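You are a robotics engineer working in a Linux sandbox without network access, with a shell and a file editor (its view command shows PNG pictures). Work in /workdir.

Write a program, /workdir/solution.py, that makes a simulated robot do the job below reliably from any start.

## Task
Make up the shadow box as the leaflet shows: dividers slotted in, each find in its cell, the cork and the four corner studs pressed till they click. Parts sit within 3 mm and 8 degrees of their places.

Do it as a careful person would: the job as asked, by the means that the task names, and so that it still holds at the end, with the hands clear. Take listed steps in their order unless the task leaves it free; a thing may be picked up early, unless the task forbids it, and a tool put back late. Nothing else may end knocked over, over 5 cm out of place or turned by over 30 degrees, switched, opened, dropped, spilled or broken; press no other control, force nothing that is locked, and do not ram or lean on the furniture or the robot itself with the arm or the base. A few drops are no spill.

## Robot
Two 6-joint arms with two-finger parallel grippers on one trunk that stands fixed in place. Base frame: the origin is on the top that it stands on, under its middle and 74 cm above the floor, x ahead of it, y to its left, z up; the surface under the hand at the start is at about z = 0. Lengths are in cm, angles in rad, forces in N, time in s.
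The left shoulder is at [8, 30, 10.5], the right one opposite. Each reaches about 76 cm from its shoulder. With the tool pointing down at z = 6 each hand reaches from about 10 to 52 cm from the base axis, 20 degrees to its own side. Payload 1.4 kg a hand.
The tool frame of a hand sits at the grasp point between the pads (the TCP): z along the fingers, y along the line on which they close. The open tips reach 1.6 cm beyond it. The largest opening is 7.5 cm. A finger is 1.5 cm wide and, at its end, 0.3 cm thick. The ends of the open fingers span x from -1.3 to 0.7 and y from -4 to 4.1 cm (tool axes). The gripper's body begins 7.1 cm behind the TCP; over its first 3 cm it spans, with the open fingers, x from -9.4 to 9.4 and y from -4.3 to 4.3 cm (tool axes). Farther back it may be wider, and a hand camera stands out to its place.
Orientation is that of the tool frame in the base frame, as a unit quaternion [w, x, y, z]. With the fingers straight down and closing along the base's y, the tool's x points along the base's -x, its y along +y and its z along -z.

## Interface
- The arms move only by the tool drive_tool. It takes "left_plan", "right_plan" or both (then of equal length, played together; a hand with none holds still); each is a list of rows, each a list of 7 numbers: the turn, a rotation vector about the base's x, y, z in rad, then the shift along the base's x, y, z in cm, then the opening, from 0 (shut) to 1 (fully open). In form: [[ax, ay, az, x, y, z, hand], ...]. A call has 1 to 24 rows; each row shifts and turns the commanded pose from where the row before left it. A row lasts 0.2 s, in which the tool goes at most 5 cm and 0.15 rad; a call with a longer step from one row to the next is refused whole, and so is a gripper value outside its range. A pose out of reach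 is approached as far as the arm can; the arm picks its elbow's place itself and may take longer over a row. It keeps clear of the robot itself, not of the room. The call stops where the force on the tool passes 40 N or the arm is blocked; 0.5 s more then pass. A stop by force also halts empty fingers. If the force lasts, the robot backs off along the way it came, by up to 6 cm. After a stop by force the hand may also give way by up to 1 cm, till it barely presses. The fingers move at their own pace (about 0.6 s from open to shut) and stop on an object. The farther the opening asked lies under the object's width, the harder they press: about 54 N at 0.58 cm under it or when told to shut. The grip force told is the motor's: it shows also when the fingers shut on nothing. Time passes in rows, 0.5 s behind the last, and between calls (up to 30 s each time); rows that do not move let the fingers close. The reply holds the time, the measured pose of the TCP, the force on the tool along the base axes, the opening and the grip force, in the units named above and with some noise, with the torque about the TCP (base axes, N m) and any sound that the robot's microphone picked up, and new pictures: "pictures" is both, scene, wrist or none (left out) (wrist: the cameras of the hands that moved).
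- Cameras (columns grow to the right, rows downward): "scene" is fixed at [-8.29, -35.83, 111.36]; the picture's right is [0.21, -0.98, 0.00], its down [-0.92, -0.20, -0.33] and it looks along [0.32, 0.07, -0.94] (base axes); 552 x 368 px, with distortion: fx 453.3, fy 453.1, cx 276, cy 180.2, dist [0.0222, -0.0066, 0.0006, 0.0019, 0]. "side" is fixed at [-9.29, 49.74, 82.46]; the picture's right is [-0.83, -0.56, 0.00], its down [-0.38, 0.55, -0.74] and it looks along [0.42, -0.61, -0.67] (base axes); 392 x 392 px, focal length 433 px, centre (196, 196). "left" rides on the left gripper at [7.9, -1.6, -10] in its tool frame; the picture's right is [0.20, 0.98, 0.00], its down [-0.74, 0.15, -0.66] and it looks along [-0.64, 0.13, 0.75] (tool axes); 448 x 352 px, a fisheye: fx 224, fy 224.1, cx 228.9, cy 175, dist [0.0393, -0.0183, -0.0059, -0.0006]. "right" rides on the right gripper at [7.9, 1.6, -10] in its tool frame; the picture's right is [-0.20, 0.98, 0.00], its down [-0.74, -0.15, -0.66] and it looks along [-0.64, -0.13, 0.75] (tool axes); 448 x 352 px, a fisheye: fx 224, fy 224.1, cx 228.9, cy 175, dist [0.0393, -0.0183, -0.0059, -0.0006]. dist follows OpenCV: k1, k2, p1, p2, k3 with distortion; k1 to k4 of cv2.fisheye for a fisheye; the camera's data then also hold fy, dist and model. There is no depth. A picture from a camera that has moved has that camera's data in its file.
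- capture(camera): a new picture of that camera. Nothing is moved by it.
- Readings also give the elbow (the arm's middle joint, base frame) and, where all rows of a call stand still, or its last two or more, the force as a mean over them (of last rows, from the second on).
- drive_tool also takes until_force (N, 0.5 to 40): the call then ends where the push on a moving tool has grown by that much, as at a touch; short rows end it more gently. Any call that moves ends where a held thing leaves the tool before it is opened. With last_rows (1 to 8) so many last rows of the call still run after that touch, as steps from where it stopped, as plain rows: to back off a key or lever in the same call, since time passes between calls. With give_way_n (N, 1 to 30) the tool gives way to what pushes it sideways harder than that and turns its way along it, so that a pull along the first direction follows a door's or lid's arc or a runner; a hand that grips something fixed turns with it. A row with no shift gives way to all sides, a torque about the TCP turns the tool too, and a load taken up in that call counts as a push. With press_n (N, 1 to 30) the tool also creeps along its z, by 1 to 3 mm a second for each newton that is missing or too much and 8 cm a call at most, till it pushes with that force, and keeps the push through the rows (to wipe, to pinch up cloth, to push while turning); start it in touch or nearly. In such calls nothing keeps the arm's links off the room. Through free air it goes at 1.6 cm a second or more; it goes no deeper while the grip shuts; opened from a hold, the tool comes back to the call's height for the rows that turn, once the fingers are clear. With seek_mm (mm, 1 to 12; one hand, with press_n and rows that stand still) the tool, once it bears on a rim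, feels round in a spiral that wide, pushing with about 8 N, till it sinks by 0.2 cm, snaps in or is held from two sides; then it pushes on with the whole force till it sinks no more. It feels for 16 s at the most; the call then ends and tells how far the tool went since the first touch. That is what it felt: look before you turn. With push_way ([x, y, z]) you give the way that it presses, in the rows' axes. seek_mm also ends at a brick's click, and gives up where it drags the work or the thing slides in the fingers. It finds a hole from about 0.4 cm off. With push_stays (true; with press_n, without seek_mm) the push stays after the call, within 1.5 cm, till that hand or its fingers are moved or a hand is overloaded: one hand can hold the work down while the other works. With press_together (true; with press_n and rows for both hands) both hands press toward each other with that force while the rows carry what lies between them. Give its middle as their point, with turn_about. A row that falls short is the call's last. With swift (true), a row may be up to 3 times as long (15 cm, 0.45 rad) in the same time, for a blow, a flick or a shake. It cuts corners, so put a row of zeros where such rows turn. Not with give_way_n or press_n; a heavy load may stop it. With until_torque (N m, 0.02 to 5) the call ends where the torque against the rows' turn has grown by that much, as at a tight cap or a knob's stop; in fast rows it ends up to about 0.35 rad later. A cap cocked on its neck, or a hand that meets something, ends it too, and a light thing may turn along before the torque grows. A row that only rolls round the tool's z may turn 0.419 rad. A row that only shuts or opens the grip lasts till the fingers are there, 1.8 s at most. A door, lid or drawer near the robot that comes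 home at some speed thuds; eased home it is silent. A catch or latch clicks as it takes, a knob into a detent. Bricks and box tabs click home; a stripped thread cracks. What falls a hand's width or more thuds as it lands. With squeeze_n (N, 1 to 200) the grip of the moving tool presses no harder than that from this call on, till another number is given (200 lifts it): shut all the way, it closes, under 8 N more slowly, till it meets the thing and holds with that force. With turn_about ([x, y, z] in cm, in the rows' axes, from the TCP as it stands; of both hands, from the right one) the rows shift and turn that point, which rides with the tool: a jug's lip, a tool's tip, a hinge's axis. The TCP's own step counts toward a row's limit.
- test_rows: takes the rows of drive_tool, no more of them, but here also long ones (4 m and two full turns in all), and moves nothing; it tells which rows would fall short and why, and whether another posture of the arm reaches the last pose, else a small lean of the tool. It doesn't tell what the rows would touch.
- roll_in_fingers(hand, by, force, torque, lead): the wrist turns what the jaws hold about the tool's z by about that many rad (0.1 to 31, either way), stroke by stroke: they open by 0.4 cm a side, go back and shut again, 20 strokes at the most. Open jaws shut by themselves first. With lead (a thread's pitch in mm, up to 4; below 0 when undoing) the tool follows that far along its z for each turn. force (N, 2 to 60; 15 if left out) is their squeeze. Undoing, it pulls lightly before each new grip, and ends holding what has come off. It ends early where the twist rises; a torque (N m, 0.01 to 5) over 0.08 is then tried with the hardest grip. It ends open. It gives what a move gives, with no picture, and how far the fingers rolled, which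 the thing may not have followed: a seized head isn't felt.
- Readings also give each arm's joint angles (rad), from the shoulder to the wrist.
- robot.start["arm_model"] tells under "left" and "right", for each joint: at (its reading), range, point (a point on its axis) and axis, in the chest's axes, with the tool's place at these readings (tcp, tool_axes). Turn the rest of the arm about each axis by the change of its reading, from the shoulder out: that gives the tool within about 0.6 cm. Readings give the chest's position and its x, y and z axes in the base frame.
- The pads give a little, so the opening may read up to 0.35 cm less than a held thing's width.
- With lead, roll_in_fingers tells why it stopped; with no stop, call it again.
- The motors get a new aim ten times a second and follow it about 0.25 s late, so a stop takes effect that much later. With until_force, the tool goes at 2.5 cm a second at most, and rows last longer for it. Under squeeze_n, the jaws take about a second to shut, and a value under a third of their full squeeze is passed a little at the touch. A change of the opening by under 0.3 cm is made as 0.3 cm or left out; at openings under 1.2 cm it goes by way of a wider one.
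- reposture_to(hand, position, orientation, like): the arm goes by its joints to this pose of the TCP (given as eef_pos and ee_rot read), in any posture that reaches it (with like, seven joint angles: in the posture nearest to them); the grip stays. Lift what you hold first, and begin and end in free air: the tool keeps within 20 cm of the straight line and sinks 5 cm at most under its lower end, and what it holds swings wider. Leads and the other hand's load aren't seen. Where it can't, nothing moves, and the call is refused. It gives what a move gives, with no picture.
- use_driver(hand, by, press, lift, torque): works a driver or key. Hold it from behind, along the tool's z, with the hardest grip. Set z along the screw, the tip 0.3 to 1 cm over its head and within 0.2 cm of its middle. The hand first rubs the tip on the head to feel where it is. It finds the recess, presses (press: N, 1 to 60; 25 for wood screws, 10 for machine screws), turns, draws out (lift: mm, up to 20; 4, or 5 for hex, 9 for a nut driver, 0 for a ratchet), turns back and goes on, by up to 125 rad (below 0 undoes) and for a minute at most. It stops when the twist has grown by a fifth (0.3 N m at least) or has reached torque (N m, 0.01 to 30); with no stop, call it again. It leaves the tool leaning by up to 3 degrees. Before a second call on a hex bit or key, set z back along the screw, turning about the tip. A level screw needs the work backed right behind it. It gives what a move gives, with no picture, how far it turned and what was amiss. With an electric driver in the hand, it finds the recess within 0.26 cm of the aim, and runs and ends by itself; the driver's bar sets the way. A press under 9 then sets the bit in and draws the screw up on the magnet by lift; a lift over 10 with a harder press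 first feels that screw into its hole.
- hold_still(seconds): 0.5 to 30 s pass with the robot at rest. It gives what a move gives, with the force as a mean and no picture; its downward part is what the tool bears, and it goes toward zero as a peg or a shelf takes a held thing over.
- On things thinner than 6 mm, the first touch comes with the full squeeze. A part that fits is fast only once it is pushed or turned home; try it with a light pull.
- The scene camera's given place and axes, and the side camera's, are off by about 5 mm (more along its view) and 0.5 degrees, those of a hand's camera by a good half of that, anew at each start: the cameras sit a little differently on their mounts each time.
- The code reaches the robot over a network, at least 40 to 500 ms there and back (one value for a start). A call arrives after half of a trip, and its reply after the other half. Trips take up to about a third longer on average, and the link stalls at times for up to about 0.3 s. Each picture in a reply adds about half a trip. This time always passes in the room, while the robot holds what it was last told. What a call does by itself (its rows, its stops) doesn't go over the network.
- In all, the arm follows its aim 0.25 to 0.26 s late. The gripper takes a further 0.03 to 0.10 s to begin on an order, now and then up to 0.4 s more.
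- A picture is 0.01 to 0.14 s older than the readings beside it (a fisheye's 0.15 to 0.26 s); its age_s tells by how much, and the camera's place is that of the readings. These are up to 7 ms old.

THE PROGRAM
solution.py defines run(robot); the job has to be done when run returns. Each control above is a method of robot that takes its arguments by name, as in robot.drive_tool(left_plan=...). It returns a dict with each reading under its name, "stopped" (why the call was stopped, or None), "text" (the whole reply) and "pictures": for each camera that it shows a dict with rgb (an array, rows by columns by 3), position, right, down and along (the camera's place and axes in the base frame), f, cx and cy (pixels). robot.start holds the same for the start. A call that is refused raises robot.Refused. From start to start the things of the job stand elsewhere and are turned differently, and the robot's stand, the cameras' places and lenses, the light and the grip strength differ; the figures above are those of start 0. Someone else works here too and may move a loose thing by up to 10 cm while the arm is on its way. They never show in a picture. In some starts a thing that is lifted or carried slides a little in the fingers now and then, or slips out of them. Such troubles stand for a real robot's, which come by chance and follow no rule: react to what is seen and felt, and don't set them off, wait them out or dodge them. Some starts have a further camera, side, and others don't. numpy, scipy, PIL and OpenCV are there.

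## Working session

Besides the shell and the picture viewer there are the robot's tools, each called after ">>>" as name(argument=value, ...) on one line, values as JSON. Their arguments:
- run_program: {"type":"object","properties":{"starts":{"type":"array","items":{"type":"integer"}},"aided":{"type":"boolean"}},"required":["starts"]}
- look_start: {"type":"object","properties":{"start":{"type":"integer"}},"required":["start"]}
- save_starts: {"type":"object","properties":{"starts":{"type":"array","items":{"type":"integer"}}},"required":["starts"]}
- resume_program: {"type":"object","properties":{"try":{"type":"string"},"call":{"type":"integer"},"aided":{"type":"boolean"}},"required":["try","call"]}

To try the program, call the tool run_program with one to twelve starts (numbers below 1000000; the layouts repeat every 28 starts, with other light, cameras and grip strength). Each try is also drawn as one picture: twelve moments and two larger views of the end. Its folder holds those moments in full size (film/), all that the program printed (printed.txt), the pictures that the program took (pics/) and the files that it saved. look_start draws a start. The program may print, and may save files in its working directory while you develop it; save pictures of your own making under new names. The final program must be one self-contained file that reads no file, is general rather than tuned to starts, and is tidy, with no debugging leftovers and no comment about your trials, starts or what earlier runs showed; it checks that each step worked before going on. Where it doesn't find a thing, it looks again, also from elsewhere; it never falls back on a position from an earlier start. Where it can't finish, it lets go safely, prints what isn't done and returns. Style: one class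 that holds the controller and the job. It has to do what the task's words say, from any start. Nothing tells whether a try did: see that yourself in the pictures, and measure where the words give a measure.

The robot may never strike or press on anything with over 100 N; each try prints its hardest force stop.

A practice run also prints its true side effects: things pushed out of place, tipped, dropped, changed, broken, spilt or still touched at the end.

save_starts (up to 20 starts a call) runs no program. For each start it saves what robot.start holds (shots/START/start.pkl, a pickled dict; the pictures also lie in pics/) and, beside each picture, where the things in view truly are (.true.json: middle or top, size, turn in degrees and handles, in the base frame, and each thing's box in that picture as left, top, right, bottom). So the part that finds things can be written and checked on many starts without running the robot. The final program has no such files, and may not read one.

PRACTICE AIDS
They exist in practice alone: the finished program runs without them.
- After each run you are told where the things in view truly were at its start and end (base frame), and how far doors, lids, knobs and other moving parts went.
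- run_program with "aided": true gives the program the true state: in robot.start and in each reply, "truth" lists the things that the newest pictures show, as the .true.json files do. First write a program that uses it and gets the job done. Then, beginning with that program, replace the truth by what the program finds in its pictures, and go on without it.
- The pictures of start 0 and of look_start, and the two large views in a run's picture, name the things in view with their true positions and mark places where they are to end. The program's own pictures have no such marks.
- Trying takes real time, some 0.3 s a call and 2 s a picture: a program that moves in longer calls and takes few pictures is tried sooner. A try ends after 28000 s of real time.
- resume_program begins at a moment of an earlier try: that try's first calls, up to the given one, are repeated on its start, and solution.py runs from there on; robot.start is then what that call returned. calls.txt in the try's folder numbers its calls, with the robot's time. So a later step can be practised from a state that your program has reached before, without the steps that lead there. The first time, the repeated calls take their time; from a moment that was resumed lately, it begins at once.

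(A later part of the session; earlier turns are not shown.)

```bash
cd /workdir; cat src/d_vision.py src/e_things.py
```

```text
# --------------------------------------------------------------------------------------------- vision

def lens_of(picture):
    return (picture["f"], picture.get("fy", picture["f"]), picture["cx"], picture["cy"],
            tuple(picture.get("dist", [0] * 5)), picture.get("model") == "fisheye", picture["rgb"].shape[:2])


def project(lens, points):
    """The pixels of points given in the camera's axes."""
    fx, fy, cx, cy, k, fisheye, _ = lens
    x, y, z = np.moveaxis(points, -1, 0)
    if fisheye:
        radius = np.hypot(x, y) + 1e-12
        angle = np.arctan2(radius, z)
        scale = angle * np.polyval([*k[::-1], 1], np.minimum(angle, 1.2) ** 2) / radius
        return np.stack([x * scale * fx + cx, y * scale * fy + cy], -1)
    x, y = x / np.maximum(z, 1e-3), y / np.maximum(z, 1e-3)
    square = np.minimum(x * x + y * y, 1)
    scale = np.polyval([k[4], k[1], k[0], 1], square) + 2 * k[2] * np.clip(y, -1, 1) + 2 * k[3] * np.clip(x, -1, 1)
    return np.stack([(x * scale + k[3] * square) * fx + cx, (y * scale + k[2] * square) * fy + cy], -1)


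@lru_cache(maxsize=8)
def pixel_rays(lens):
    """The unit ray of every pixel, in the camera's axes."""
    fx, fy, cx, cy, _, fisheye, shape = lens
    pixels = np.indices(shape)[::-1].transpose(1, 2, 0)
    plane = (pixels - (cx, cy)) / (fx, fy)
    for _ in range(8):
        radius = norm(plane, axis=2, keepdims=True)
        rays = np.dstack([plane * np.sinc(radius / np.pi), np.cos(radius)] if fisheye else [plane, np.ones(shape)])
        plane = plane + (pixels - project(lens, rays)) / (fx, fy)
    return (rays / norm(rays, axis=2, keepdims=True)).astype(np.float32)


def sample(image, pixels, outside=0.0):
    """The image's values at pixels of shape (rows, columns, 2)."""
    return cv2.remap(image, pixels.astype(np.float32), None, cv2.INTER_LINEAR, borderValue=(outside,) * 3)


def edge_strength(image, pixels, normals, reach, drawn):
    """Steps along the normals, and how strong an edge, or a light stroke, lies at each of them."""
    steps = np.arange(-reach - 2, reach + 2.01, 0.5)
    across = pixels[:, None] + normals[:, None] * steps[:, None]
    along = (normals[:, ::-1] * (-1, 1))[:, None] * 0.8
    colour = sum(cv2.remap(image, (across + side * along).astype(np.float32), None, cv2.INTER_CUBIC,
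                           borderMode=cv2.BORDER_REPLICATE) for side in (-1, 0, 1)) / 3
    if drawn:
        change = np.maximum(gaussian_filter1d(colour, 1.5, axis=1) - gaussian_filter1d(colour, 3.0, axis=1), 0) * 2
    else:
        change = gaussian_filter1d(colour, 1.0 if reach < 4 else 2.0, axis=1, order=1) * 2
    return steps, norm(change, axis=2) / (colour.mean((1, 2))[:, None] + 40)


def seen_edges(view, solid, T, others=()):
    """The edge points of the model at pose T in the camera's axes that show, their pixels and their normals."""
    eye = inverse(T)[:3, 3]
    edges = edges_of(solid, eye)
    edges = edges[~hides(solid, eye, edges[:, :3])]
    points = apply(T, edges[:, :3])
    pixels = project(view.lens, points)
    tangents = (project(view.lens, points + 0.01 * edges[:, 3:] @ T[:3, :3].T) - pixels) * 100
    length = norm(tangents, axis=1)
    keep = (length * norm(points, axis=1) > 0.25 * view.lens[0]) & (sample(view.clear, pixels[None])[0] > 200)
    for other, where in others:
        back = inverse(where)
        keep &= ~hides(other, back[:3, 3], apply(back, points), 0.12)
    return edges[keep, :3], pixels[keep], (tangents[:, ::-1] * (1, -1) / (length[:, None] + 1e-9))[keep]


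def match_edges(view, pixels, normals, reach, drawn=False):
    """For each edge point: how far along its normal the picture's edge lies, and how much that counts."""
    steps, strength = edge_strength(view.image, pixels, normals, reach, drawn)
    before, here, after = strength[:, :-2], strength[:, 1:-1], strength[:, 2:]
    steps = steps[1:-1]
    merit = ((here >= before) & (here > after) & (abs(steps) <= reach)) * here ** 0.7 * np.exp(-0.5 * (steps / reach) ** 2)
    best = np.arange(len(pixels)), merit.argmax(1)
    fraction = 0.25 * (before[best] - after[best]) / np.minimum(before[best] - 2 * here[best] + after[best], -1e-9)
    weight = np.minimum(1, here[best] / 0.15) * (merit[best] > 0) * (here[best] > 0.035)
    return steps[best[1]] + np.clip(fraction, -0.25, 0.25), weight


def edge_jacobian(lens, T, points, normals):
    """How the points move along their normals with a [shift, turn] of the model."""
    moved = project(lens, apply(T, points[None] + np.r_[np.zeros((1, 3)), np.eye(3) * 1e-3][:, None]))
    slope = ((moved[1:] - moved[0]) * normals).sum(2).T * 1e3
    return np.c_[slope, np.cross(points, slope)]


def fit(view, solid, expected, spread, reaches, start=None, others=()):
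    """Fit the model's pose in the camera's axes to the picture's edges.

    It is expected with the given spread (standard deviations or a covariance of [shift, turn]). Returns the
    pose, the information that the picture holds on it, and the share of its edge points that were found.
    """
    T = expected if start is None else start
    prior = np.diag(np.array(spread, float) ** -2) if np.ndim(spread) == 1 else np.linalg.inv(spread)
    result = Record(pose=T, information=np.zeros((6, 6)), share=0.0, count=0)
    for reach in reaches:
        points, pixels, normals = seen_edges(view, solid, T, others)
        if len(points) < 8:
            break
        misses, weight = match_edges(view, pixels, normals, reach, solid.drawn)
        J = edge_jacobian(view.lens, T, points, normals)
        scale, step = max(0.35, reach / 4), np.zeros(6)
        for turn in range(5):
            robust = weight ** 2 / (1 + ((misses - J @ step) / (scale if turn else 3 * scale)) ** 2) / (2 * scale) ** 2
            information = J.T @ (J * robust[:, None])
            step = np.linalg.solve(information + prior, J.T @ (robust * misses) - prior @ offset(expected, T))
        T = nudged(T, step)
        found = (abs(misses - J @ step) < 0.7) * np.minimum(1, 2 * weight)
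        result = Record(pose=T, information=information, share=found.mean(), count=found.sum())
    return result


def edge_field(view, drawn):
    """The direction of edges, or of light strokes, as (cos, sin) of twice its angle; it fades where they are weak."""
    smooth = np.log(cv2.GaussianBlur(view.image, (0, 0), 0.8) + 20)
    if drawn:
        xx, xy, yy = (cv2.Sobel(smooth.mean(2), -1, *order) / -4 for order in ((2, 0), (1, 1), (0, 2)))
        scale = (xx + yy > 0) / (np.hypot(xx - yy, 2 * xy) + 0.08)
    else:
        dx, dy = cv2.Sobel(smooth, -1, 1, 0) / 8, cv2.Sobel(smooth, -1, 0, 1) / 8
        xx, xy, yy = (dx * dx).sum(2), (dx * dy).sum(2), (dy * dy).sum(2)
        scale = 1 / (xx + yy + 0.006)
    return (np.dstack([xx - yy, 2 * xy]) * (scale * (view.clear > 200))[..., None]).astype(np.float32)


def scan(view, solid, T, reach, turns=(0,), spacing=0.3, others=()):
    """Poses of the model, shifted in its plane by up to reach and turned, that suit the edges; the best first."""
    field = cv2.GaussianBlur(edge_field(view, solid.drawn), (0, 0), 0.25 * spacing * view.lens[0] / norm(T[:3, 3]))
    steps = np.arange(-round(reach / spacing), round(reach / spacing) + 1) * spacing
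    shifts = np.stack(np.meshgrid(steps, steps, [0]), -1).reshape(-1, 3)
    found = []
    for turn in turns:
        points, _, normals = seen_edges(view, solid, T @ flat_pose(0, 0, turn), others)
        if len(points) >= 8:
            some = np.linspace(0, len(points) - 1, min(250, len(points))).astype(int)
            pixels = project(view.lens, apply(T, apply(flat_pose(0, 0, turn), points[some]) + shifts[:, None]))
            x, y = normals[some].T
            score = (sample(field, pixels) * np.c_[x * x - y * y, 2 * x * y]).sum(2).mean(1).reshape(len(steps), -1)
            peaks = np.flatnonzero(score >= cv2.dilate(score, np.ones((3, 3), np.uint8)))
            found += [(score.flat[peak], T @ flat_pose(*shifts[peak, :2], turn)) for peak in peaks]
    return [where for _, where in sorted(found, key=lambda pair: -pair[0])]


# ------------------------------------------------------------------------------------------ the things

FLOOR, RIM = 0.66, 3.14
BOX_LENGTH, BOX_WIDTH, INNER_LENGTH, INNER_WIDTH = 12.9, 7.2, 11.8, 6.1  # all from the middle
CORNER_PINS = [(i * 12.35, j * 6.65) for i, j in ((-1, -1), (-1, 1), (1, 1), (1, -1))]


def cell(column, row):
    """The middle of a cell; columns count from the leaflet's left, row 1 is the far one and -1 the near one."""
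    return (column - 1.5) * 6, row * 3.15


def box_model():
    cones, blocks, lines = [], [], []

    def post(place, radius, bottom, top, rounded=False):
        cones.append((*place, radius, radius, bottom, top - rounded * radius * 0.6))
        lines.extend([circle(*place, radius, bottom, 0.4), circle(*place, radius * (0.7 if rounded else 1), top, 0.4)])

    def block(place, a, b, bottom, top):
        blocks.append((*place, a, b, bottom, top))
        lines.append(block_edges(*blocks[-1]))

    for place in (cell(0, 1), cell(3, -1)):
        post(place, 0.28, FLOOR, 2.52, rounded=True)
    for place in (cell(0, -1), cell(3, 1)):
        post(place, 0.79, FLOOR, 2.13)
        post(place, 0.285, 2.13, 4.1, rounded=True)
    post(cell(2, 1), 1.43, FLOOR, 1.29)
    lines.append(circle(*cell(2, 1), 1.06, 1.29, 0.4))
    post(cell(2, -1), 1.05, FLOOR, 1.56)
    post(cell(2, -1), 0.52, 1.56, 2.96, rounded=True)
    block(cell(1, 1), 0.79, 1.49, FLOOR, 2.31)
    block(cell(1, 1), 0.27, 0.77, 2.31, 2.78)
    block(cell(1, -1), 1.48, 2.59, FLOOR, 2.46)
    lines.append(rectangle(*cell(1, -1), 1.14, 2.26, 2.46))
    cones += [(*place, 0.17, 0.17, RIM, 3.7) for place in CORNER_PINS]
    lines.append(rectangle(0, 0, BOX_LENGTH, BOX_WIDTH, RIM))
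    for side in (-1, 1):
        blocks += [(side * 12.35, 0, 0.55, BOX_WIDTH, 0, RIM), (0, side * 6.65, BOX_LENGTH, 0.55, 0, RIM)]
        for x in (-9, -3, 3, 9):
            lines += [rectangle(x * 1.004, side * 3.19, 2.68, 2.87, FLOOR, 0.75),
                      line((x - 2.5, side * INNER_WIDTH, RIM), (x + 2.5, side * INNER_WIDTH, RIM), 0.6)]
        for other in (-1, 1):
            x, y = side * INNER_LENGTH, side * INNER_WIDTH
            lines += [line((x, other * 0.5, RIM), (x, other * 5.8, RIM), 0.6),
                      line((x, other * 0.23, 1), (x, other * 0.23, RIM), 0.7)]
            lines += [line((slot + other * 0.23, y, 1), (slot + other * 0.23, y, RIM), 0.7) for slot in (-6, 0, 6)]
    return model(cones, blocks, lines)


def open_fingers_model():
    """The outline of the fully open fingers as a hand's camera sees them, in the tool's axes."""
    lines = []
    for side in (-1, 1):
        outer, knee, shoulder, back, middle, root, tip, tip_end = (
            (x, side * (FULL_OPENING / 2 + y), z) for x, y, z in
            ((0.63, 0.298, 1.3), (0.66, 0.731, -1.25), (0.678, 2.192, -4.8), (-0.504, -0.018, 1.5),
             (-3.264, 0.097, -1.6), (-5.355, 0.249, -4), (0.522, 0, 1.6), (0.522, 0.12, 1.6)))
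        lines += [line(outer, knee, 0.3), line(knee, shoulder), line(back, middle), line(middle, root, 0.7),
                  line(tip, tip_end, 0.04)]
    return model(lines=lines)


def fingers_model(opening):
    """The fingers and the front of the gripper's body as blocks, in the tool's axes."""
    levels, backs, thicknesses = np.array(FINGER_SECTIONS)[::-1].T
    blocks = [(-4.3, 0, 5.1, 4.3, -11, -6.5)]
    for z in np.arange(TIP, -6.5, -0.45):
        back, thickness = np.interp(z - 0.3, levels, backs), np.interp(z - 0.3, levels, thicknesses)
        blocks += [((0.66 + back) / 2, side * (opening + thickness) / 2, (0.66 - back) / 2, thickness / 2, z - 0.45, z)
                   for side in (-1, 1)]
    return model(blocks=blocks)


def rack_model():
    clips = [(i * 4, y + j * 0.53, 0.78, 0.27, PLATE, 1.2) for i in (-1, 1) for j in (-1, 1) for y in (-6.75, -2.25, 2.25, 6.75)]
    return model(blocks=[(0, 0, RACK_WIDTH, RACK_LENGTH, 0, PLATE), *clips])


def divider_model(half_length, notches, from_top):
    """A strip that stands on its edge along x, notched to half its height."""
    open_side, whole_side, middle = (2.55, 0.03, 1.27) if from_top else (0.03, 2.55, 1.3)
    ends = [-half_length, *[x + side * 0.26 for x in notches for side in (-1, 1)], half_length]
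    corners, blocks = [], [(0, 0, half_length, 0.205, *sorted((whole_side, middle)))]
    for a, b in zip(ends[::2], ends[1::2]):
        corners += [(a, middle), (a, open_side), (b, open_side), (b, middle)]
        blocks.append(((a + b) / 2, 0, (b - a) / 2, 0.205, 0.03, 2.55))
    corners[0], corners[-1] = (-half_length, whole_side), (half_length, whole_side)
    lines = []
    for (x, z), (next_x, next_z) in zip(corners, corners[1:] + corners[:1]):
        lines += [line((x, y, z), (next_x, y, next_z), 0.7 if z == next_z else 0.25) for y in (-0.205, 0.205)]
        lines.append(line((x, -0.16, z), (x, 0.16, z), 0.05))
    return model(blocks=blocks, lines=lines)


def disc_model(radius):
    return turned_model([(radius, radius, 0.03, 0.77)], [(radius, 0.03), (radius, 0.77), (0.36, 0.77)])


def cog_model(teeth, radius, half_tooth):
    tooth = [(radius - 0.23, -half_tooth), (radius, -half_tooth), (radius, half_tooth), (radius - 0.23, half_tooth)]
    corners = [corner for k in range(teeth) for corner in tooth @ flat_pose(0, 0, -2 * np.pi * (k + 0.6) / teeth)[:2, :2]]
    return model([(0, 0, radius - 0.05, radius - 0.05, 0, 0.78)], lines=[outline(corners, 0.78, 1), circle(0, 0, 0.36, 0.78, 0.22)])


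def domino_model():
    pips = [circle(i * 0.55, j * 1.1 + i * 0.55, 0.165, 0.86) for i in (-1, 0, 1) for j in (-1, 1)]
    block = (0, 0, 1.085, 2.18, 0.03, 0.86)
    return model(blocks=[block], lines=[block_edges(*block, 0.3), *pips])


def mask_model():
    """The mask with its hair toward y: the strokes of its outline, ears, face, brows, eyes, nose, hair and mouth."""
    strokes = [[(0, 2.22), (0.34, 2.01), (0.69, 1.68), (0.95, 1.16), (1.1, 0.51), (1.08, -0.49), (1.03, -0.97),
                (0.82, -1.44), (0.52, -1.87), (0, -2.21)],
               [(1.27, 0.08), (1.45, -0.19), (1.47, -0.52), (1.28, -0.92), (1.1, -0.98)],
               [(0.54, 1.5), (0.71, 0.91), (0.79, 0.36), (0.78, -0.89), (0.6, -1.39), (0.43, -1.77)],
               [(0, -0.06), (0.35, 0.33), (0.72, 0.33)], [(0.17, -0.2), (0.52, -0.13), (0.7, 0)],
               [(0.13, -0.3), (0.13, -0.87), (0.24, -1.13), (0, -1.25)], [(0, 0.55), (0.37, 0.9), (0.6, 0.89)],
               [(0, 1.52), (0.55, 1.62)], [(0, -1.52), (0.3, -1.57), (0, -1.77)]]
    lines = [outline(np.multiply(stroke, (side, 1)), 0.88, 0.22, closed=False) for stroke in strokes for side in (-1, 1)]
    return model([(0, y, 0.8, 0.8, 0, 0.87) for y in (-1.45, 1.45)],
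                 [(0, 0, 1.12, 1.4, 0, 0.87), (0, -0.42, 1.5, 0.45, 0, 0.87)], lines, drawn=True)


PLATE, RACK_LENGTH, RACK_WIDTH = 0.5, 8.5, 5.5
BOX, RACK, OPEN_FINGERS = box_model(), rack_model(), open_fingers_model()
SPOOL = turned_model([(1.17, 1.17, 0, 0.33), (1.14, 1.14, 0.33, 2.47), (1.17, 1.17, 2.47, 2.8)],
                     [(1.17, 0), (1.17, 2.47), (1.17, 2.8), (0.355, 2.8)])
BOTTLE = turned_model([(0.94, 0.94, 0, 2.0), (0.8, 0.81, 2.0, 2.97)], [(0.94, 0), (0.94, 2.0), (0.81, 2.97), (0.6, 3.1)])
CORK = turned_model([(0.38, 0.6, 0, 0.4), (0.7, 0.78, 0.4, 1.4)], [(0.38, 0), (0.7, 0.4), (0.78, 1.4)])
THIMBLE = turned_model([(0.93, 0.62, 0, 2.13)], [(0.93, 0), (0.605, 2.13)])
STUD = turned_model([(0.62, 0.62, 0, 0.56)], [(0.62, 0)], dome=(0.62, 0.56, 0.42))


def kind_of(name, solid, width, colour, goals, entry, band, period=0.0, holds=((0, 0, 0),), pressed=False):
    """A kind of part.

    Its colour is (warmth, greenness). Its goals are its bottom's poses in the box, and it meets what takes it
    at the height entry. The fingers take it by the band between two heights, at one of its holds (x, y, the
    tool's yaw). Its period is the least turn that leaves it as it was; a round part has none.
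    """
    height = sum(solid.dome[1:]) if solid.dome else solid.lines[:, 2].max()
    steps = np.arange(-90, 91) * 0.15
    plane = np.stack(np.meshgrid(steps, steps[70:111], [0]), -1).reshape(-1, 3)
    tall = (0, 0, 0, 0, -9, 9)
    gap = distance_to(model(solid.cones + tall, solid.blocks + tall), plane)
    spins = [flat_pose(0, 0, turn) for turn in np.arange(0, 2 * np.pi - 0.01, period or 15 * DEG)]
    return Record(name=name, solid=solid, width=width, colour=colour, goals=goals, entry=entry, band=band, period=period,
                  holds=holds, spins=spins, pressed=pressed, racked=width < 1, height=height,
                  radius=norm(plane[gap < 0.1], axis=1).max(), face=plane[gap < -min(0.3, 0.35 * width)] + (0, 0, height),
                  around=plane[(gap > 0.35) & (gap < 0.8), :2])


def in_cell(column, row, z):
    return [flat_pose(*cell(column, row), 0, z)]


def between_teeth(teeth):
    """The hold that puts two teeth against each finger."""
    return [(0, 0, 2 * np.pi * 0.1 / teeth + np.pi / 2)]


WOOD = (0.46, 0.08)
KINDS = [  # in the leaflet's order
    kind_of("long divider", divider_model(12.13, (-6, 0, 6), True), 0.4, WOOD, [flat_pose(0, 0, 0, FLOOR)], RIM, (1.3, 2.55),
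            np.pi, [(-4.2, 0, 0), (1.6, 0, 0)]),
    kind_of("short divider", divider_model(6.41, (0,), False), 0.4, WOOD, [flat_pose(x, 0, np.pi / 2, FLOOR) for x in (-6, 0, 6)],
            RIM, (1.3, 2.55), np.pi, [(1.6, 0, 0)]),
    kind_of("bottle", BOTTLE, 2.0, (-0.8, -0.1), in_cell(2, 1, FLOOR), 1.29, (1.0, 2.0)),
    kind_of("teal spool", SPOOL, 2.35, (-0.85, 0.42), in_cell(3, -1, FLOOR), 2.52, (1.5, 2.8)),
    kind_of("red spool", SPOOL, 2.35, (0.93, -0.42), in_cell(0, 1, FLOOR), 2.52, (1.5, 2.8)),
    kind_of("cork", CORK, 1.6, (0.69, 0.12), in_cell(2, 1, FLOOR + 2.6), FLOOR + 3.1, (0.7, 1.4), pressed=True),
    kind_of("large bead", disc_model(1.46), 3.0, (0.78, 0.03), in_cell(0, -1, 2.13), 4.1, (0.1, 0.8)),
    kind_of("large cog", cog_model(14, 1.66, 0.18), 3.35, (0.74, 0.22), in_cell(3, 1, 2.13), 4.1, (0.1, 0.8),
            2 * np.pi / 14, between_teeth(14)),
    kind_of("small bead", disc_model(1.0), 2.1, (0.05, 0.43), in_cell(0, -1, 2.93), 4.1, (0.15, 0.8)),
    kind_of("small cog", cog_model(10, 1.12, 0.16), 2.25, (-0.06, 0.01), in_cell(3, 1, 2.93), 4.1, (0.15, 0.8),
            2 * np.pi / 10, between_teeth(10)),
    kind_of("thimble", THIMBLE, 1.75, (0.0, 0.035), in_cell(2, -1, 1.56), 2.96, (0.3, 1.1)),
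    kind_of("domino", domino_model(), 2.2, (-0.02, 0.03), in_cell(1, -1, 2.16), 2.46, (0.35, 0.9), np.pi, [(0, 0, np.pi / 2)]),
    kind_of("mask", mask_model(), 3.1, (0.05, 0.01), in_cell(1, 1, 2.31), 2.78, (0.1, 0.9),
            2 * np.pi, [(0, -0.37, -np.pi / 2), (0, -0.37, np.pi / 2)]),
    kind_of("corner stud", STUD, 1.25, (0.88, 0.29), [flat_pose(*pin, 0, RIM) for pin in CORNER_PINS], 3.7, (0.15, 0.6),
            pressed=True)]
CELL_POINTS = np.array([(x, y, 2) for x in np.linspace(-12, 12, 7) for y in (-6, 0, 6)])
PAD = np.array([(x, 0, z) for z in np.arange(TIP, -1.3, -0.05) for x in np.arange(0.63, -3, -0.05)
                if x > np.interp(z, (-1.25, TIP), (-3.0, -0.5))])


def hold_pose(kind, hold, lean):
    """The tool's pose in a part's axes: the fingers' lowest corner at the foot of its band, the pads' middle at the hold."""
    T = tool_pose((0, 0, 0), 0, lean)
    pad = apply(T, PAD)
    lift = kind.band[0] - pad[:, 2].min()
    touching = pad[pad[:, 2] + lift < min(kind.band[1], kind.band[0] + 0.8)]
    return flat_pose(*hold) @ shifted(T, (-touching[:, 0].mean(), 0, lift))


LEAFLET_WIDTH, LEAFLET_HEIGHT, LEAFLET_LEAN = 21.0, 28.0, 30 * DEG  # half the width; the height along its slope


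def leaflet_gap(points):
    """The distance of points from the leaflet and its stand; its foot lies along y and it leans toward x."""
    x, y, z = points.T
    sin, cos = np.sin(LEAFLET_LEAN), np.cos(LEAFLET_LEAN)
    gaps = np.stack([np.maximum(z * sin - x * cos, x - 22), abs(y) - LEAFLET_WIDTH, z - LEAFLET_HEIGHT * cos])
    return norm(np.maximum(gaps, 0), axis=0) + np.minimum(gaps.max(0), 0)
```

```bash
cd /workdir; cat src/f_search.py; cat src/n_find.py
```

```text
# ------------------------------------------------------------------------------------ finding things

WARMTH, GREEN, LIGHT = range(3)
GRID = np.stack(np.meshgrid(np.arange(-25.0, 86), np.arange(-90.0, 91), indexing="ij"), -1)


def colours(image):
    """Warmth, greenness and lightness of each pixel; warmth and lightness are counted from the table's."""
    red, green, blue = cv2.split(np.log(cv2.GaussianBlur(image, (0, 0), 0.7) + 4))
    tones = np.dstack([red - blue, green - (red + blue) / 2, (red + green + blue) / 3])
    table = (abs(tones[..., GREEN] - 0.14) < 0.04) & (tones[..., LIGHT] > 3.9) & (abs(tones[..., WARMTH] - 0.2) < 0.45)
    return tones - (np.median(tones[table], 0) if table.sum() > 500 else (0.15, 0, 4.9)) * np.array([1, 0, 1], np.float32)


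def table_likeness(tones):
    """From -1 on other things to 1 on the green table."""
    return np.clip(np.minimum((tones[..., GREEN] - 0.085) / 0.025, (0.3 - abs(tones[..., WARMTH])) / 0.08), -1, 1)


def top_view(views, measure, z, grid=GRID, steepest=0.25):
    """A measure of the pixels' colours, laid on the level plane at height z and averaged over the views."""
    total, weights = np.zeros(grid.shape[:2]), np.zeros(grid.shape[:2])
    for view in views:
        points = np.dstack([grid, np.full(grid.shape[:2], z)])
        local = apply(inverse(view.camera), points)
        pixels = project(view.lens, local)
        slope = (view.camera[2, 3] - z) / norm(local, axis=2)
        weight = (sample(view.clear, pixels) > 200) * (slope > steepest) * slope ** 2
        total += weight * measure(sample(view.tones, pixels))
        weights += weight
    return total / (weights + 0.03)


def best_matches(layers, yaws, allowed=True, grid=GRID, count=1):
    """The flat poses at which a pattern scores highest, the best first.

    A layer is (top view, points, weight); its score is the weight times the view's mean under the points.
    """
    spacing = grid[1, 0, 0] - grid[0, 0, 0]
    half = int(max(norm(points, axis=1).max() for _, points, _ in layers) / spacing) + 1
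    best, best_yaw = np.full(grid.shape[:2], -9, np.float32), np.zeros(grid.shape[:2])
    for yaw in yaws:
        score = 0
        for picture, points, weight in layers:
            kernel = np.zeros((2 * half + 1,) * 2, np.float32)
            cells = np.round(points @ flat_pose(0, 0, yaw)[:2, :2].T / spacing).astype(int) + half
            np.add.at(kernel, tuple(cells.T), weight / len(points))
            score = score + cv2.filter2D(picture.astype(np.float32), -1, kernel, borderType=cv2.BORDER_CONSTANT)
        better = allowed & (score > best)
        best[better], best_yaw[better] = score[better], yaw
    peaks = np.argwhere((best >= cv2.dilate(best, np.ones((9, 9), np.uint8))) & (best > -9))
    return [flat_pose(*grid[i, j], best_yaw[i, j]) for i, j in peaks[np.argsort(-best[tuple(peaks.T)])[:count]]]


def ring(a, b, margins):
    return np.vstack([rectangle(0, 0, a + margin, b + margin, 0, 1)[:, :2] for margin in margins])


def find_leaflet(views):
    """The leaflet's foot: a leaning sheet that hides the table, with table in front of it and beside it."""
    across = np.arange(-LEAFLET_WIDTH + 0.7, LEAFLET_WIDTH, 1.4)
    beside = np.array([side * (LEAFLET_WIDTH + gap) for side in (-1, 1) for gap in (0.7, 1.7, 2.7)])
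    front = np.array([(x, y) for x in (-0.7, -1.7, -2.7) for y in across])
    layers = [(top_view(views, table_likeness, 0), front, 2.0)]
    for z in (0.8, 2.5, 6, 11, 17):
        picture, x = top_view(views, table_likeness, z, steepest=0.1), z * np.tan(LEAFLET_LEAN)
        inside = np.r_[across, across[:2], across[-2:]]
        layers += [(picture, np.c_[0 * inside + x, inside], -1.0), (picture, np.c_[0 * beside + x, beside], 0.4)]
    return best_matches(layers, np.arange(-75, 76, 3) * DEG, norm(GRID, axis=2) > 20)[0]


def find_box(views, allowed=True):
    """The box up to a half turn: a dark rim round light cells, with table all round it."""
    cells = np.array([np.add(cell(column, row), (i, j)) for column in range(4) for row in (-1, 1)
                      for i in (-1.5, 0, 1.5) for j in (-1.5, 0, 1.5)])
    light = top_view(views, lambda tones: np.clip(tones[..., LIGHT] + 0.25, -0.4, 0.4), 2)
    low, high = (top_view(views, table_likeness, z) for z in (0, RIM))
    around, rim = ring(BOX_LENGTH, BOX_WIDTH, (0.6, 1.6)), ring(BOX_LENGTH, BOX_WIDTH, (-0.6,))
    layers = [(low, around, 1.0), (high, around, 1.0), (low, rim, -1.0), (high, rim, -1.0), (high, cells, -0.5),
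              (light, cells, 2.0), (light, rim, -2.0)]
    return best_matches(layers, np.arange(0, 180, 4) * DEG, allowed)[0]


def find_rack(views, allowed):
    """The dividers' rack: a dark brown plate with table all round it."""
    plate = np.array([(x, y) for x in np.arange(-5, 5.1) for y in np.arange(-8, 8.1)])
    table = top_view(views, table_likeness, PLATE)
    brown = top_view(views, lambda tones: np.clip(tones[..., WARMTH] * 5, 0, 1), PLATE)
    layers = [(table, plate, -1.0), (brown, plate, 1.0), (table, ring(RACK_WIDTH, RACK_LENGTH, (0.7, 1.7)), 2.0)]
    return best_matches(layers, np.arange(0, 180, 3) * DEG, allowed)[0]


def colour_likeness(kind, tones):
    """From 0 to 1: how like the kind's colour these are. Glare and shade change strong colours most."""
    warmth, green = kind.colour
    return np.exp(-0.5 * ((tones[..., WARMTH] - warmth) / (0.12 + 0.27 * abs(warmth))) ** 2
                  - 0.5 * ((tones[..., GREEN] - green) / (0.04 + 0.2 * abs(green))) ** 2)


def tones_at(view, points):
    """The colours of those points, given in the camera's axes, that the picture shows."""
    pixels = project(view.lens, points)[None]
    return sample(view.tones, pixels)[0, sample(view.clear, pixels)[0] > 200]


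def looks_like(kind, view, T):
    """From 0 to 1: whether the top of a part at pose T in the camera's axes shows, and in the kind's colour."""
    tones = tones_at(view, apply(T, kind.face))
    if not len(tones):
        return 0.0
    return min(1.0, 1.6 * colour_likeness(kind, np.median(tones, 0)) ** 0.5) * min(1.0, 2.5 * len(tones) / len(kind.face))


def stands_on_table(kind, view, T, others):
    """From 0 to 1: whether the table shows round a part at pose T in the camera's axes."""
    points = apply(T, np.c_[kind.around, np.zeros(len(kind.around))])
    for solid, where in [(kind.solid, T), *others]:
        back = inverse(where)
        points = points[~hides(solid, back[:3, 3], apply(back, points), 0.2)]
    tones = tones_at(view, points) if len(points) else points
    return min(1.0, 0.3 + 1.2 * np.mean(tones[:, GREEN] > 0.085) * np.mean(abs(tones[:, WARMTH]) < 0.35)) if len(tones) else 0.8


def find_candidates(kind, views, grid, allowed, count):
    """Poses on the table or the rack where something of the kind's colour and outline seems to stand."""
    z = PLATE * kind.racked
    picture = top_view(views, lambda tones: colour_likeness(kind, tones), z + kind.height * 0.7, grid, 0.45)
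    layers = [(picture, kind.face[:, :2], 1.0), (picture, kind.around, -0.8)]
    if not kind.racked:
        layers.append((top_view(views, table_likeness, 0, grid, 0.45), kind.around * (1 + 0.6 / kind.radius), 0.2))
    found = best_matches(layers, np.arange(0, np.pi, 0.45 / kind.radius if kind.radius > 2 else np.pi), allowed, grid, count)
    return [raised(where, z) for where in found]


def table_edge(views):
    """The convex outline of the table as far as it was seen, as rows of (normal, distance)."""
    seen = (top_view(views, table_likeness, 0, steepest=0.4) > 0.3).astype(np.uint8)
    seen = cv2.morphologyEx(seen, cv2.MORPH_OPEN, np.ones((5, 5), np.uint8))
    feet = [SHOULDER[hand][:2] + (x, y) for hand in HANDS for x in (-24, 10) for y in (-8, 8)]
    corners = cv2.convexHull(np.vstack([GRID[seen > 0], feet]).astype(np.float32))[:, 0]
    sides = np.roll(corners, -1, 0) - corners
    normals = sides[:, ::-1] * (1, -1) / norm(sides, axis=1, keepdims=True)
    return np.c_[normals, (normals * corners).sum(1)]


def clear_pixels(lens, camera, spheres, gripper=None):
    """Where a picture isn't taken up by the robot. The gripper is its pose in the camera's axes and its opening."""
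    rays = pixel_rays(lens)
    centres = apply(inverse(camera), spheres[:, :3])
    distances = norm(centres, axis=1)
    limits = np.sqrt(np.maximum(distances ** 2 - spheres[:, 3] ** 2, 1))
    coarse = (rays[::2, ::2] @ centres.T.astype(np.float32) < limits).all(2).astype(np.uint8) * 255
    clear = cv2.resize(coarse, rays.shape[1::-1], interpolation=cv2.INTER_NEAREST)
    if gripper:
        where, opening = gripper
        clear[rays[..., 2] < 0.51] = 0
        pieces = [finger[i:i + 2].reshape(-1, 3) for finger in finger_points(opening, FINGER_SECTIONS)
                  for i in range(len(finger) - 1)]
        pieces += [[(x, y + dy, z) for x in (0.8, -9) for dy in (0, 2) for z in (-6, -11)] for y in range(-5, 5, 2)]
        for piece in pieces:
            cv2.fillConvexPoly(clear, cv2.convexHull(project(lens, apply(where, piece)).round().astype(np.int32)), 0)
    return cv2.erode(clear, np.ones((5, 5), np.uint8), borderValue=0)


def estimate(mean, covariance, clues, start):
    """The state and its covariance that best explain the clues, each a (residual function, information)."""
    state, prior = start, np.linalg.inv(covariance)
    for _ in range(3):
        normal, pull = prior.copy(), prior @ (mean - state)
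        for residual, information in clues:
            miss, J = linearised(residual, state)
            weighted = J.T @ information / (1 + miss @ information @ miss / (16 * len(miss)))
            normal += weighted @ J
            pull -= weighted @ miss
        state = state + np.linalg.solve(normal, pull)
    return state, np.linalg.inv(normal)


def linearised(function, state):
    value = function(state)
    return value, np.array([function(state + step) - value for step in np.eye(len(state)) * 5e-4]).T / 5e-4


    # ---- finding the parts

    def open_table(self, spots, margin):
        """Which spots (x, y) lie on the table, at least margin from its edge, the box, the leaflet and the robot."""
        points = np.c_[spots.reshape(-1, 2), np.zeros(spots.size // 2)]
        in_box = abs(apply(inverse(self.box()), points)[:, :2]) - (BOX_LENGTH, BOX_WIDTH)
        gaps = [norm(np.maximum(in_box, 0), axis=1) + np.minimum(in_box.max(1), 0), leaflet_gap(apply(inverse(self.leaflet), points)),
                *[distance - points[:, :2] @ (x, y) for x, y, distance in self.table],
                *[norm(points[:, :2] - foot, axis=1) - 5.5 for foot in ((0, 0), (6, 30), (6, -30))]]
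        return (np.min(gaps, 0) > margin).reshape(spots.shape[:-1])

    def ground(self, kind, where):
        """The height of what a part stands on there: the rack's plate or the table."""
        on_rack = distance_to(RACK, apply(inverse(self.rack) @ levelled(where, 0.25), kind.face * (1, 1, 0)))
        return PLATE * (kind.racked and np.mean(on_rack < 0) > 0.25)

    def others_in(self, view, but=None):
        """The models that may hide something in a view, with their poses in the camera's axes."""
        return [(solid, inverse(view.camera) @ where) for solid, where in self.obstacles(but) if solid is not RACK]

    def measure(self, part, view, where, reach, turn, height_spread=0.15):
        """Fit a part that stands within reach of a pose, turned by up to turn. The rating goes from 0 to 1."""
        kind, expected = part.kind, inverse(view.camera) @ where
        others = [(solid, T) for solid, T in self.others_in(view, part)
                  if 1 < norm(T[:3, 3] - expected[:3, 3]) < solid.reach + kind.radius + 6]
        turn = min(turn, kind.period / 2)
        turns = np.linspace(-turn, turn, 2 * round(turn * kind.radius / 0.2) + 1)
        spread = [0.5, 0.5, height_spread, 0.008, 0.008, 0.1 if kind.period else 1e-4]
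        starts = scan(view, kind.solid, expected, reach, turns if len(turns) > 1 else [0], 0.15, others)[:3]
        fits = [fit(view, kind.solid, start, spread, (2.5, 2, 2, 1.5), others=others) for start in starts]
        for found in fits:
            found.rating = found.share * looks_like(kind, view, found.pose)
            if not kind.racked:
                found.rating *= stands_on_table(kind, view, found.pose, others)
            found.place = view.camera @ found.pose
        return max(fits, key=lambda found: found.rating, default=Record(rating=0.0, place=where))

    def sights_of(self, kind, where, views):
        """The views that show a part at this pose, the best first."""
        points = apply(where, np.c_[kind.around[::7], kind.around[::7, 0] * 0 + kind.height / 2])
        rated = [(self.shows(view.camera, view, points).mean() ** 2 / norm(view.camera[:3, 3] - where[:3, 3]), view) for view in views]
        return [view for merit, view in sorted(rated, key=lambda pair: -pair[0]) if merit > 0.003]

    def rate_candidate(self, part, where, views):
        """The rating and the pose of a part near this pose, by the views that show it best."""
        kind = part.kind
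        where = levelled(where, self.ground(kind, where))
        found = [self.measure(part, view, where, 1.2 + kind.radius / 8, np.pi if kind.radius < 3 else 0.05)
                 for view in self.sights_of(kind, where, views)[:3]]
        if not found:
            return 0.0, where
        best = max(found, key=lambda each: each.rating)
        agreeing = sum(each.rating for each in found if norm(each.place[:2, 3] - best.place[:2, 3]) < 1)
        return (best.rating + agreeing / len(found)) / 2 * (1.6 if kind.solid.drawn else 1), levelled(best.place, where[2, 3])

    def assign(self, parts, rated):
        """Put the parts at the best of the rated poses that are free. Returns the least of their ratings."""
        ratings = []
        for part in parts:
            part.pose = None
        for rating, where in sorted(rated, key=lambda pair: -pair[0]):
            body = apply(where, parts[0].kind.face * (1, 1, 0.5))
            if len(ratings) < len(parts) and rating > GLIMPSED and np.mean(self.gap_to_things(body) < 0.2) < 0.15:
                parts[len(ratings)].pose = where
                ratings.append(rating)
        return ratings[-1] if len(ratings) == len(parts) else 0.0

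    def search(self, parts, views, centre=None):
        """Look for these parts of one kind in the views, round a place or all over. Tells whether all were found."""
        kind = parts[0].kind
        if centre is None:
            grid = np.stack(np.meshgrid(np.arange(-12, 76, 0.3), np.arange(-86, 86, 0.3), indexing="ij"), -1)
        else:
            steps = np.arange(-13 - kind.radius, 13 + kind.radius, 0.3)
            grid = np.stack(np.meshgrid(steps, steps, indexing="ij"), -1) + centre[:2, 3]
        allowed = self.open_table(grid, 0)
        for wrong_kind, spot in self.mirages:
            allowed &= (wrong_kind is not kind) | (norm(grid - spot, axis=2) > 1.5)
        tried, rated, least = [], [], 0.0
        for some in [views] + [views[i::4] for i in range(4) if len(views) > max(i, 1)]:
            for where in find_candidates(kind, some, grid, allowed, 2 * len(parts) + 3):
                if all(norm(where[:2, 3] - other[:2, 3]) > 1 for other in tried):
                    tried.append(where)
                    self.assign(parts, [])
                    rated.append(self.rate_candidate(parts[0], where, views))
                    least = self.assign(parts, rated)
                    if least > 0.72 and len(tried) > 2 * len(parts) - 1:
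                        return True
            if least > 0.62:
                break
        return least > 0

    def take_stock(self, views):
        """Find every loose part whose place isn't known. Tells whether all are known now."""
        for kind in sorted(KINDS, key=lambda each: -each.radius):
            wanted = [part for part in self.parts if part.kind is kind and self.place_of(part) is None]
            if wanted:
                self.search(wanted, views)
        return all(self.place_of(part) is not None for part in self.parts)
```

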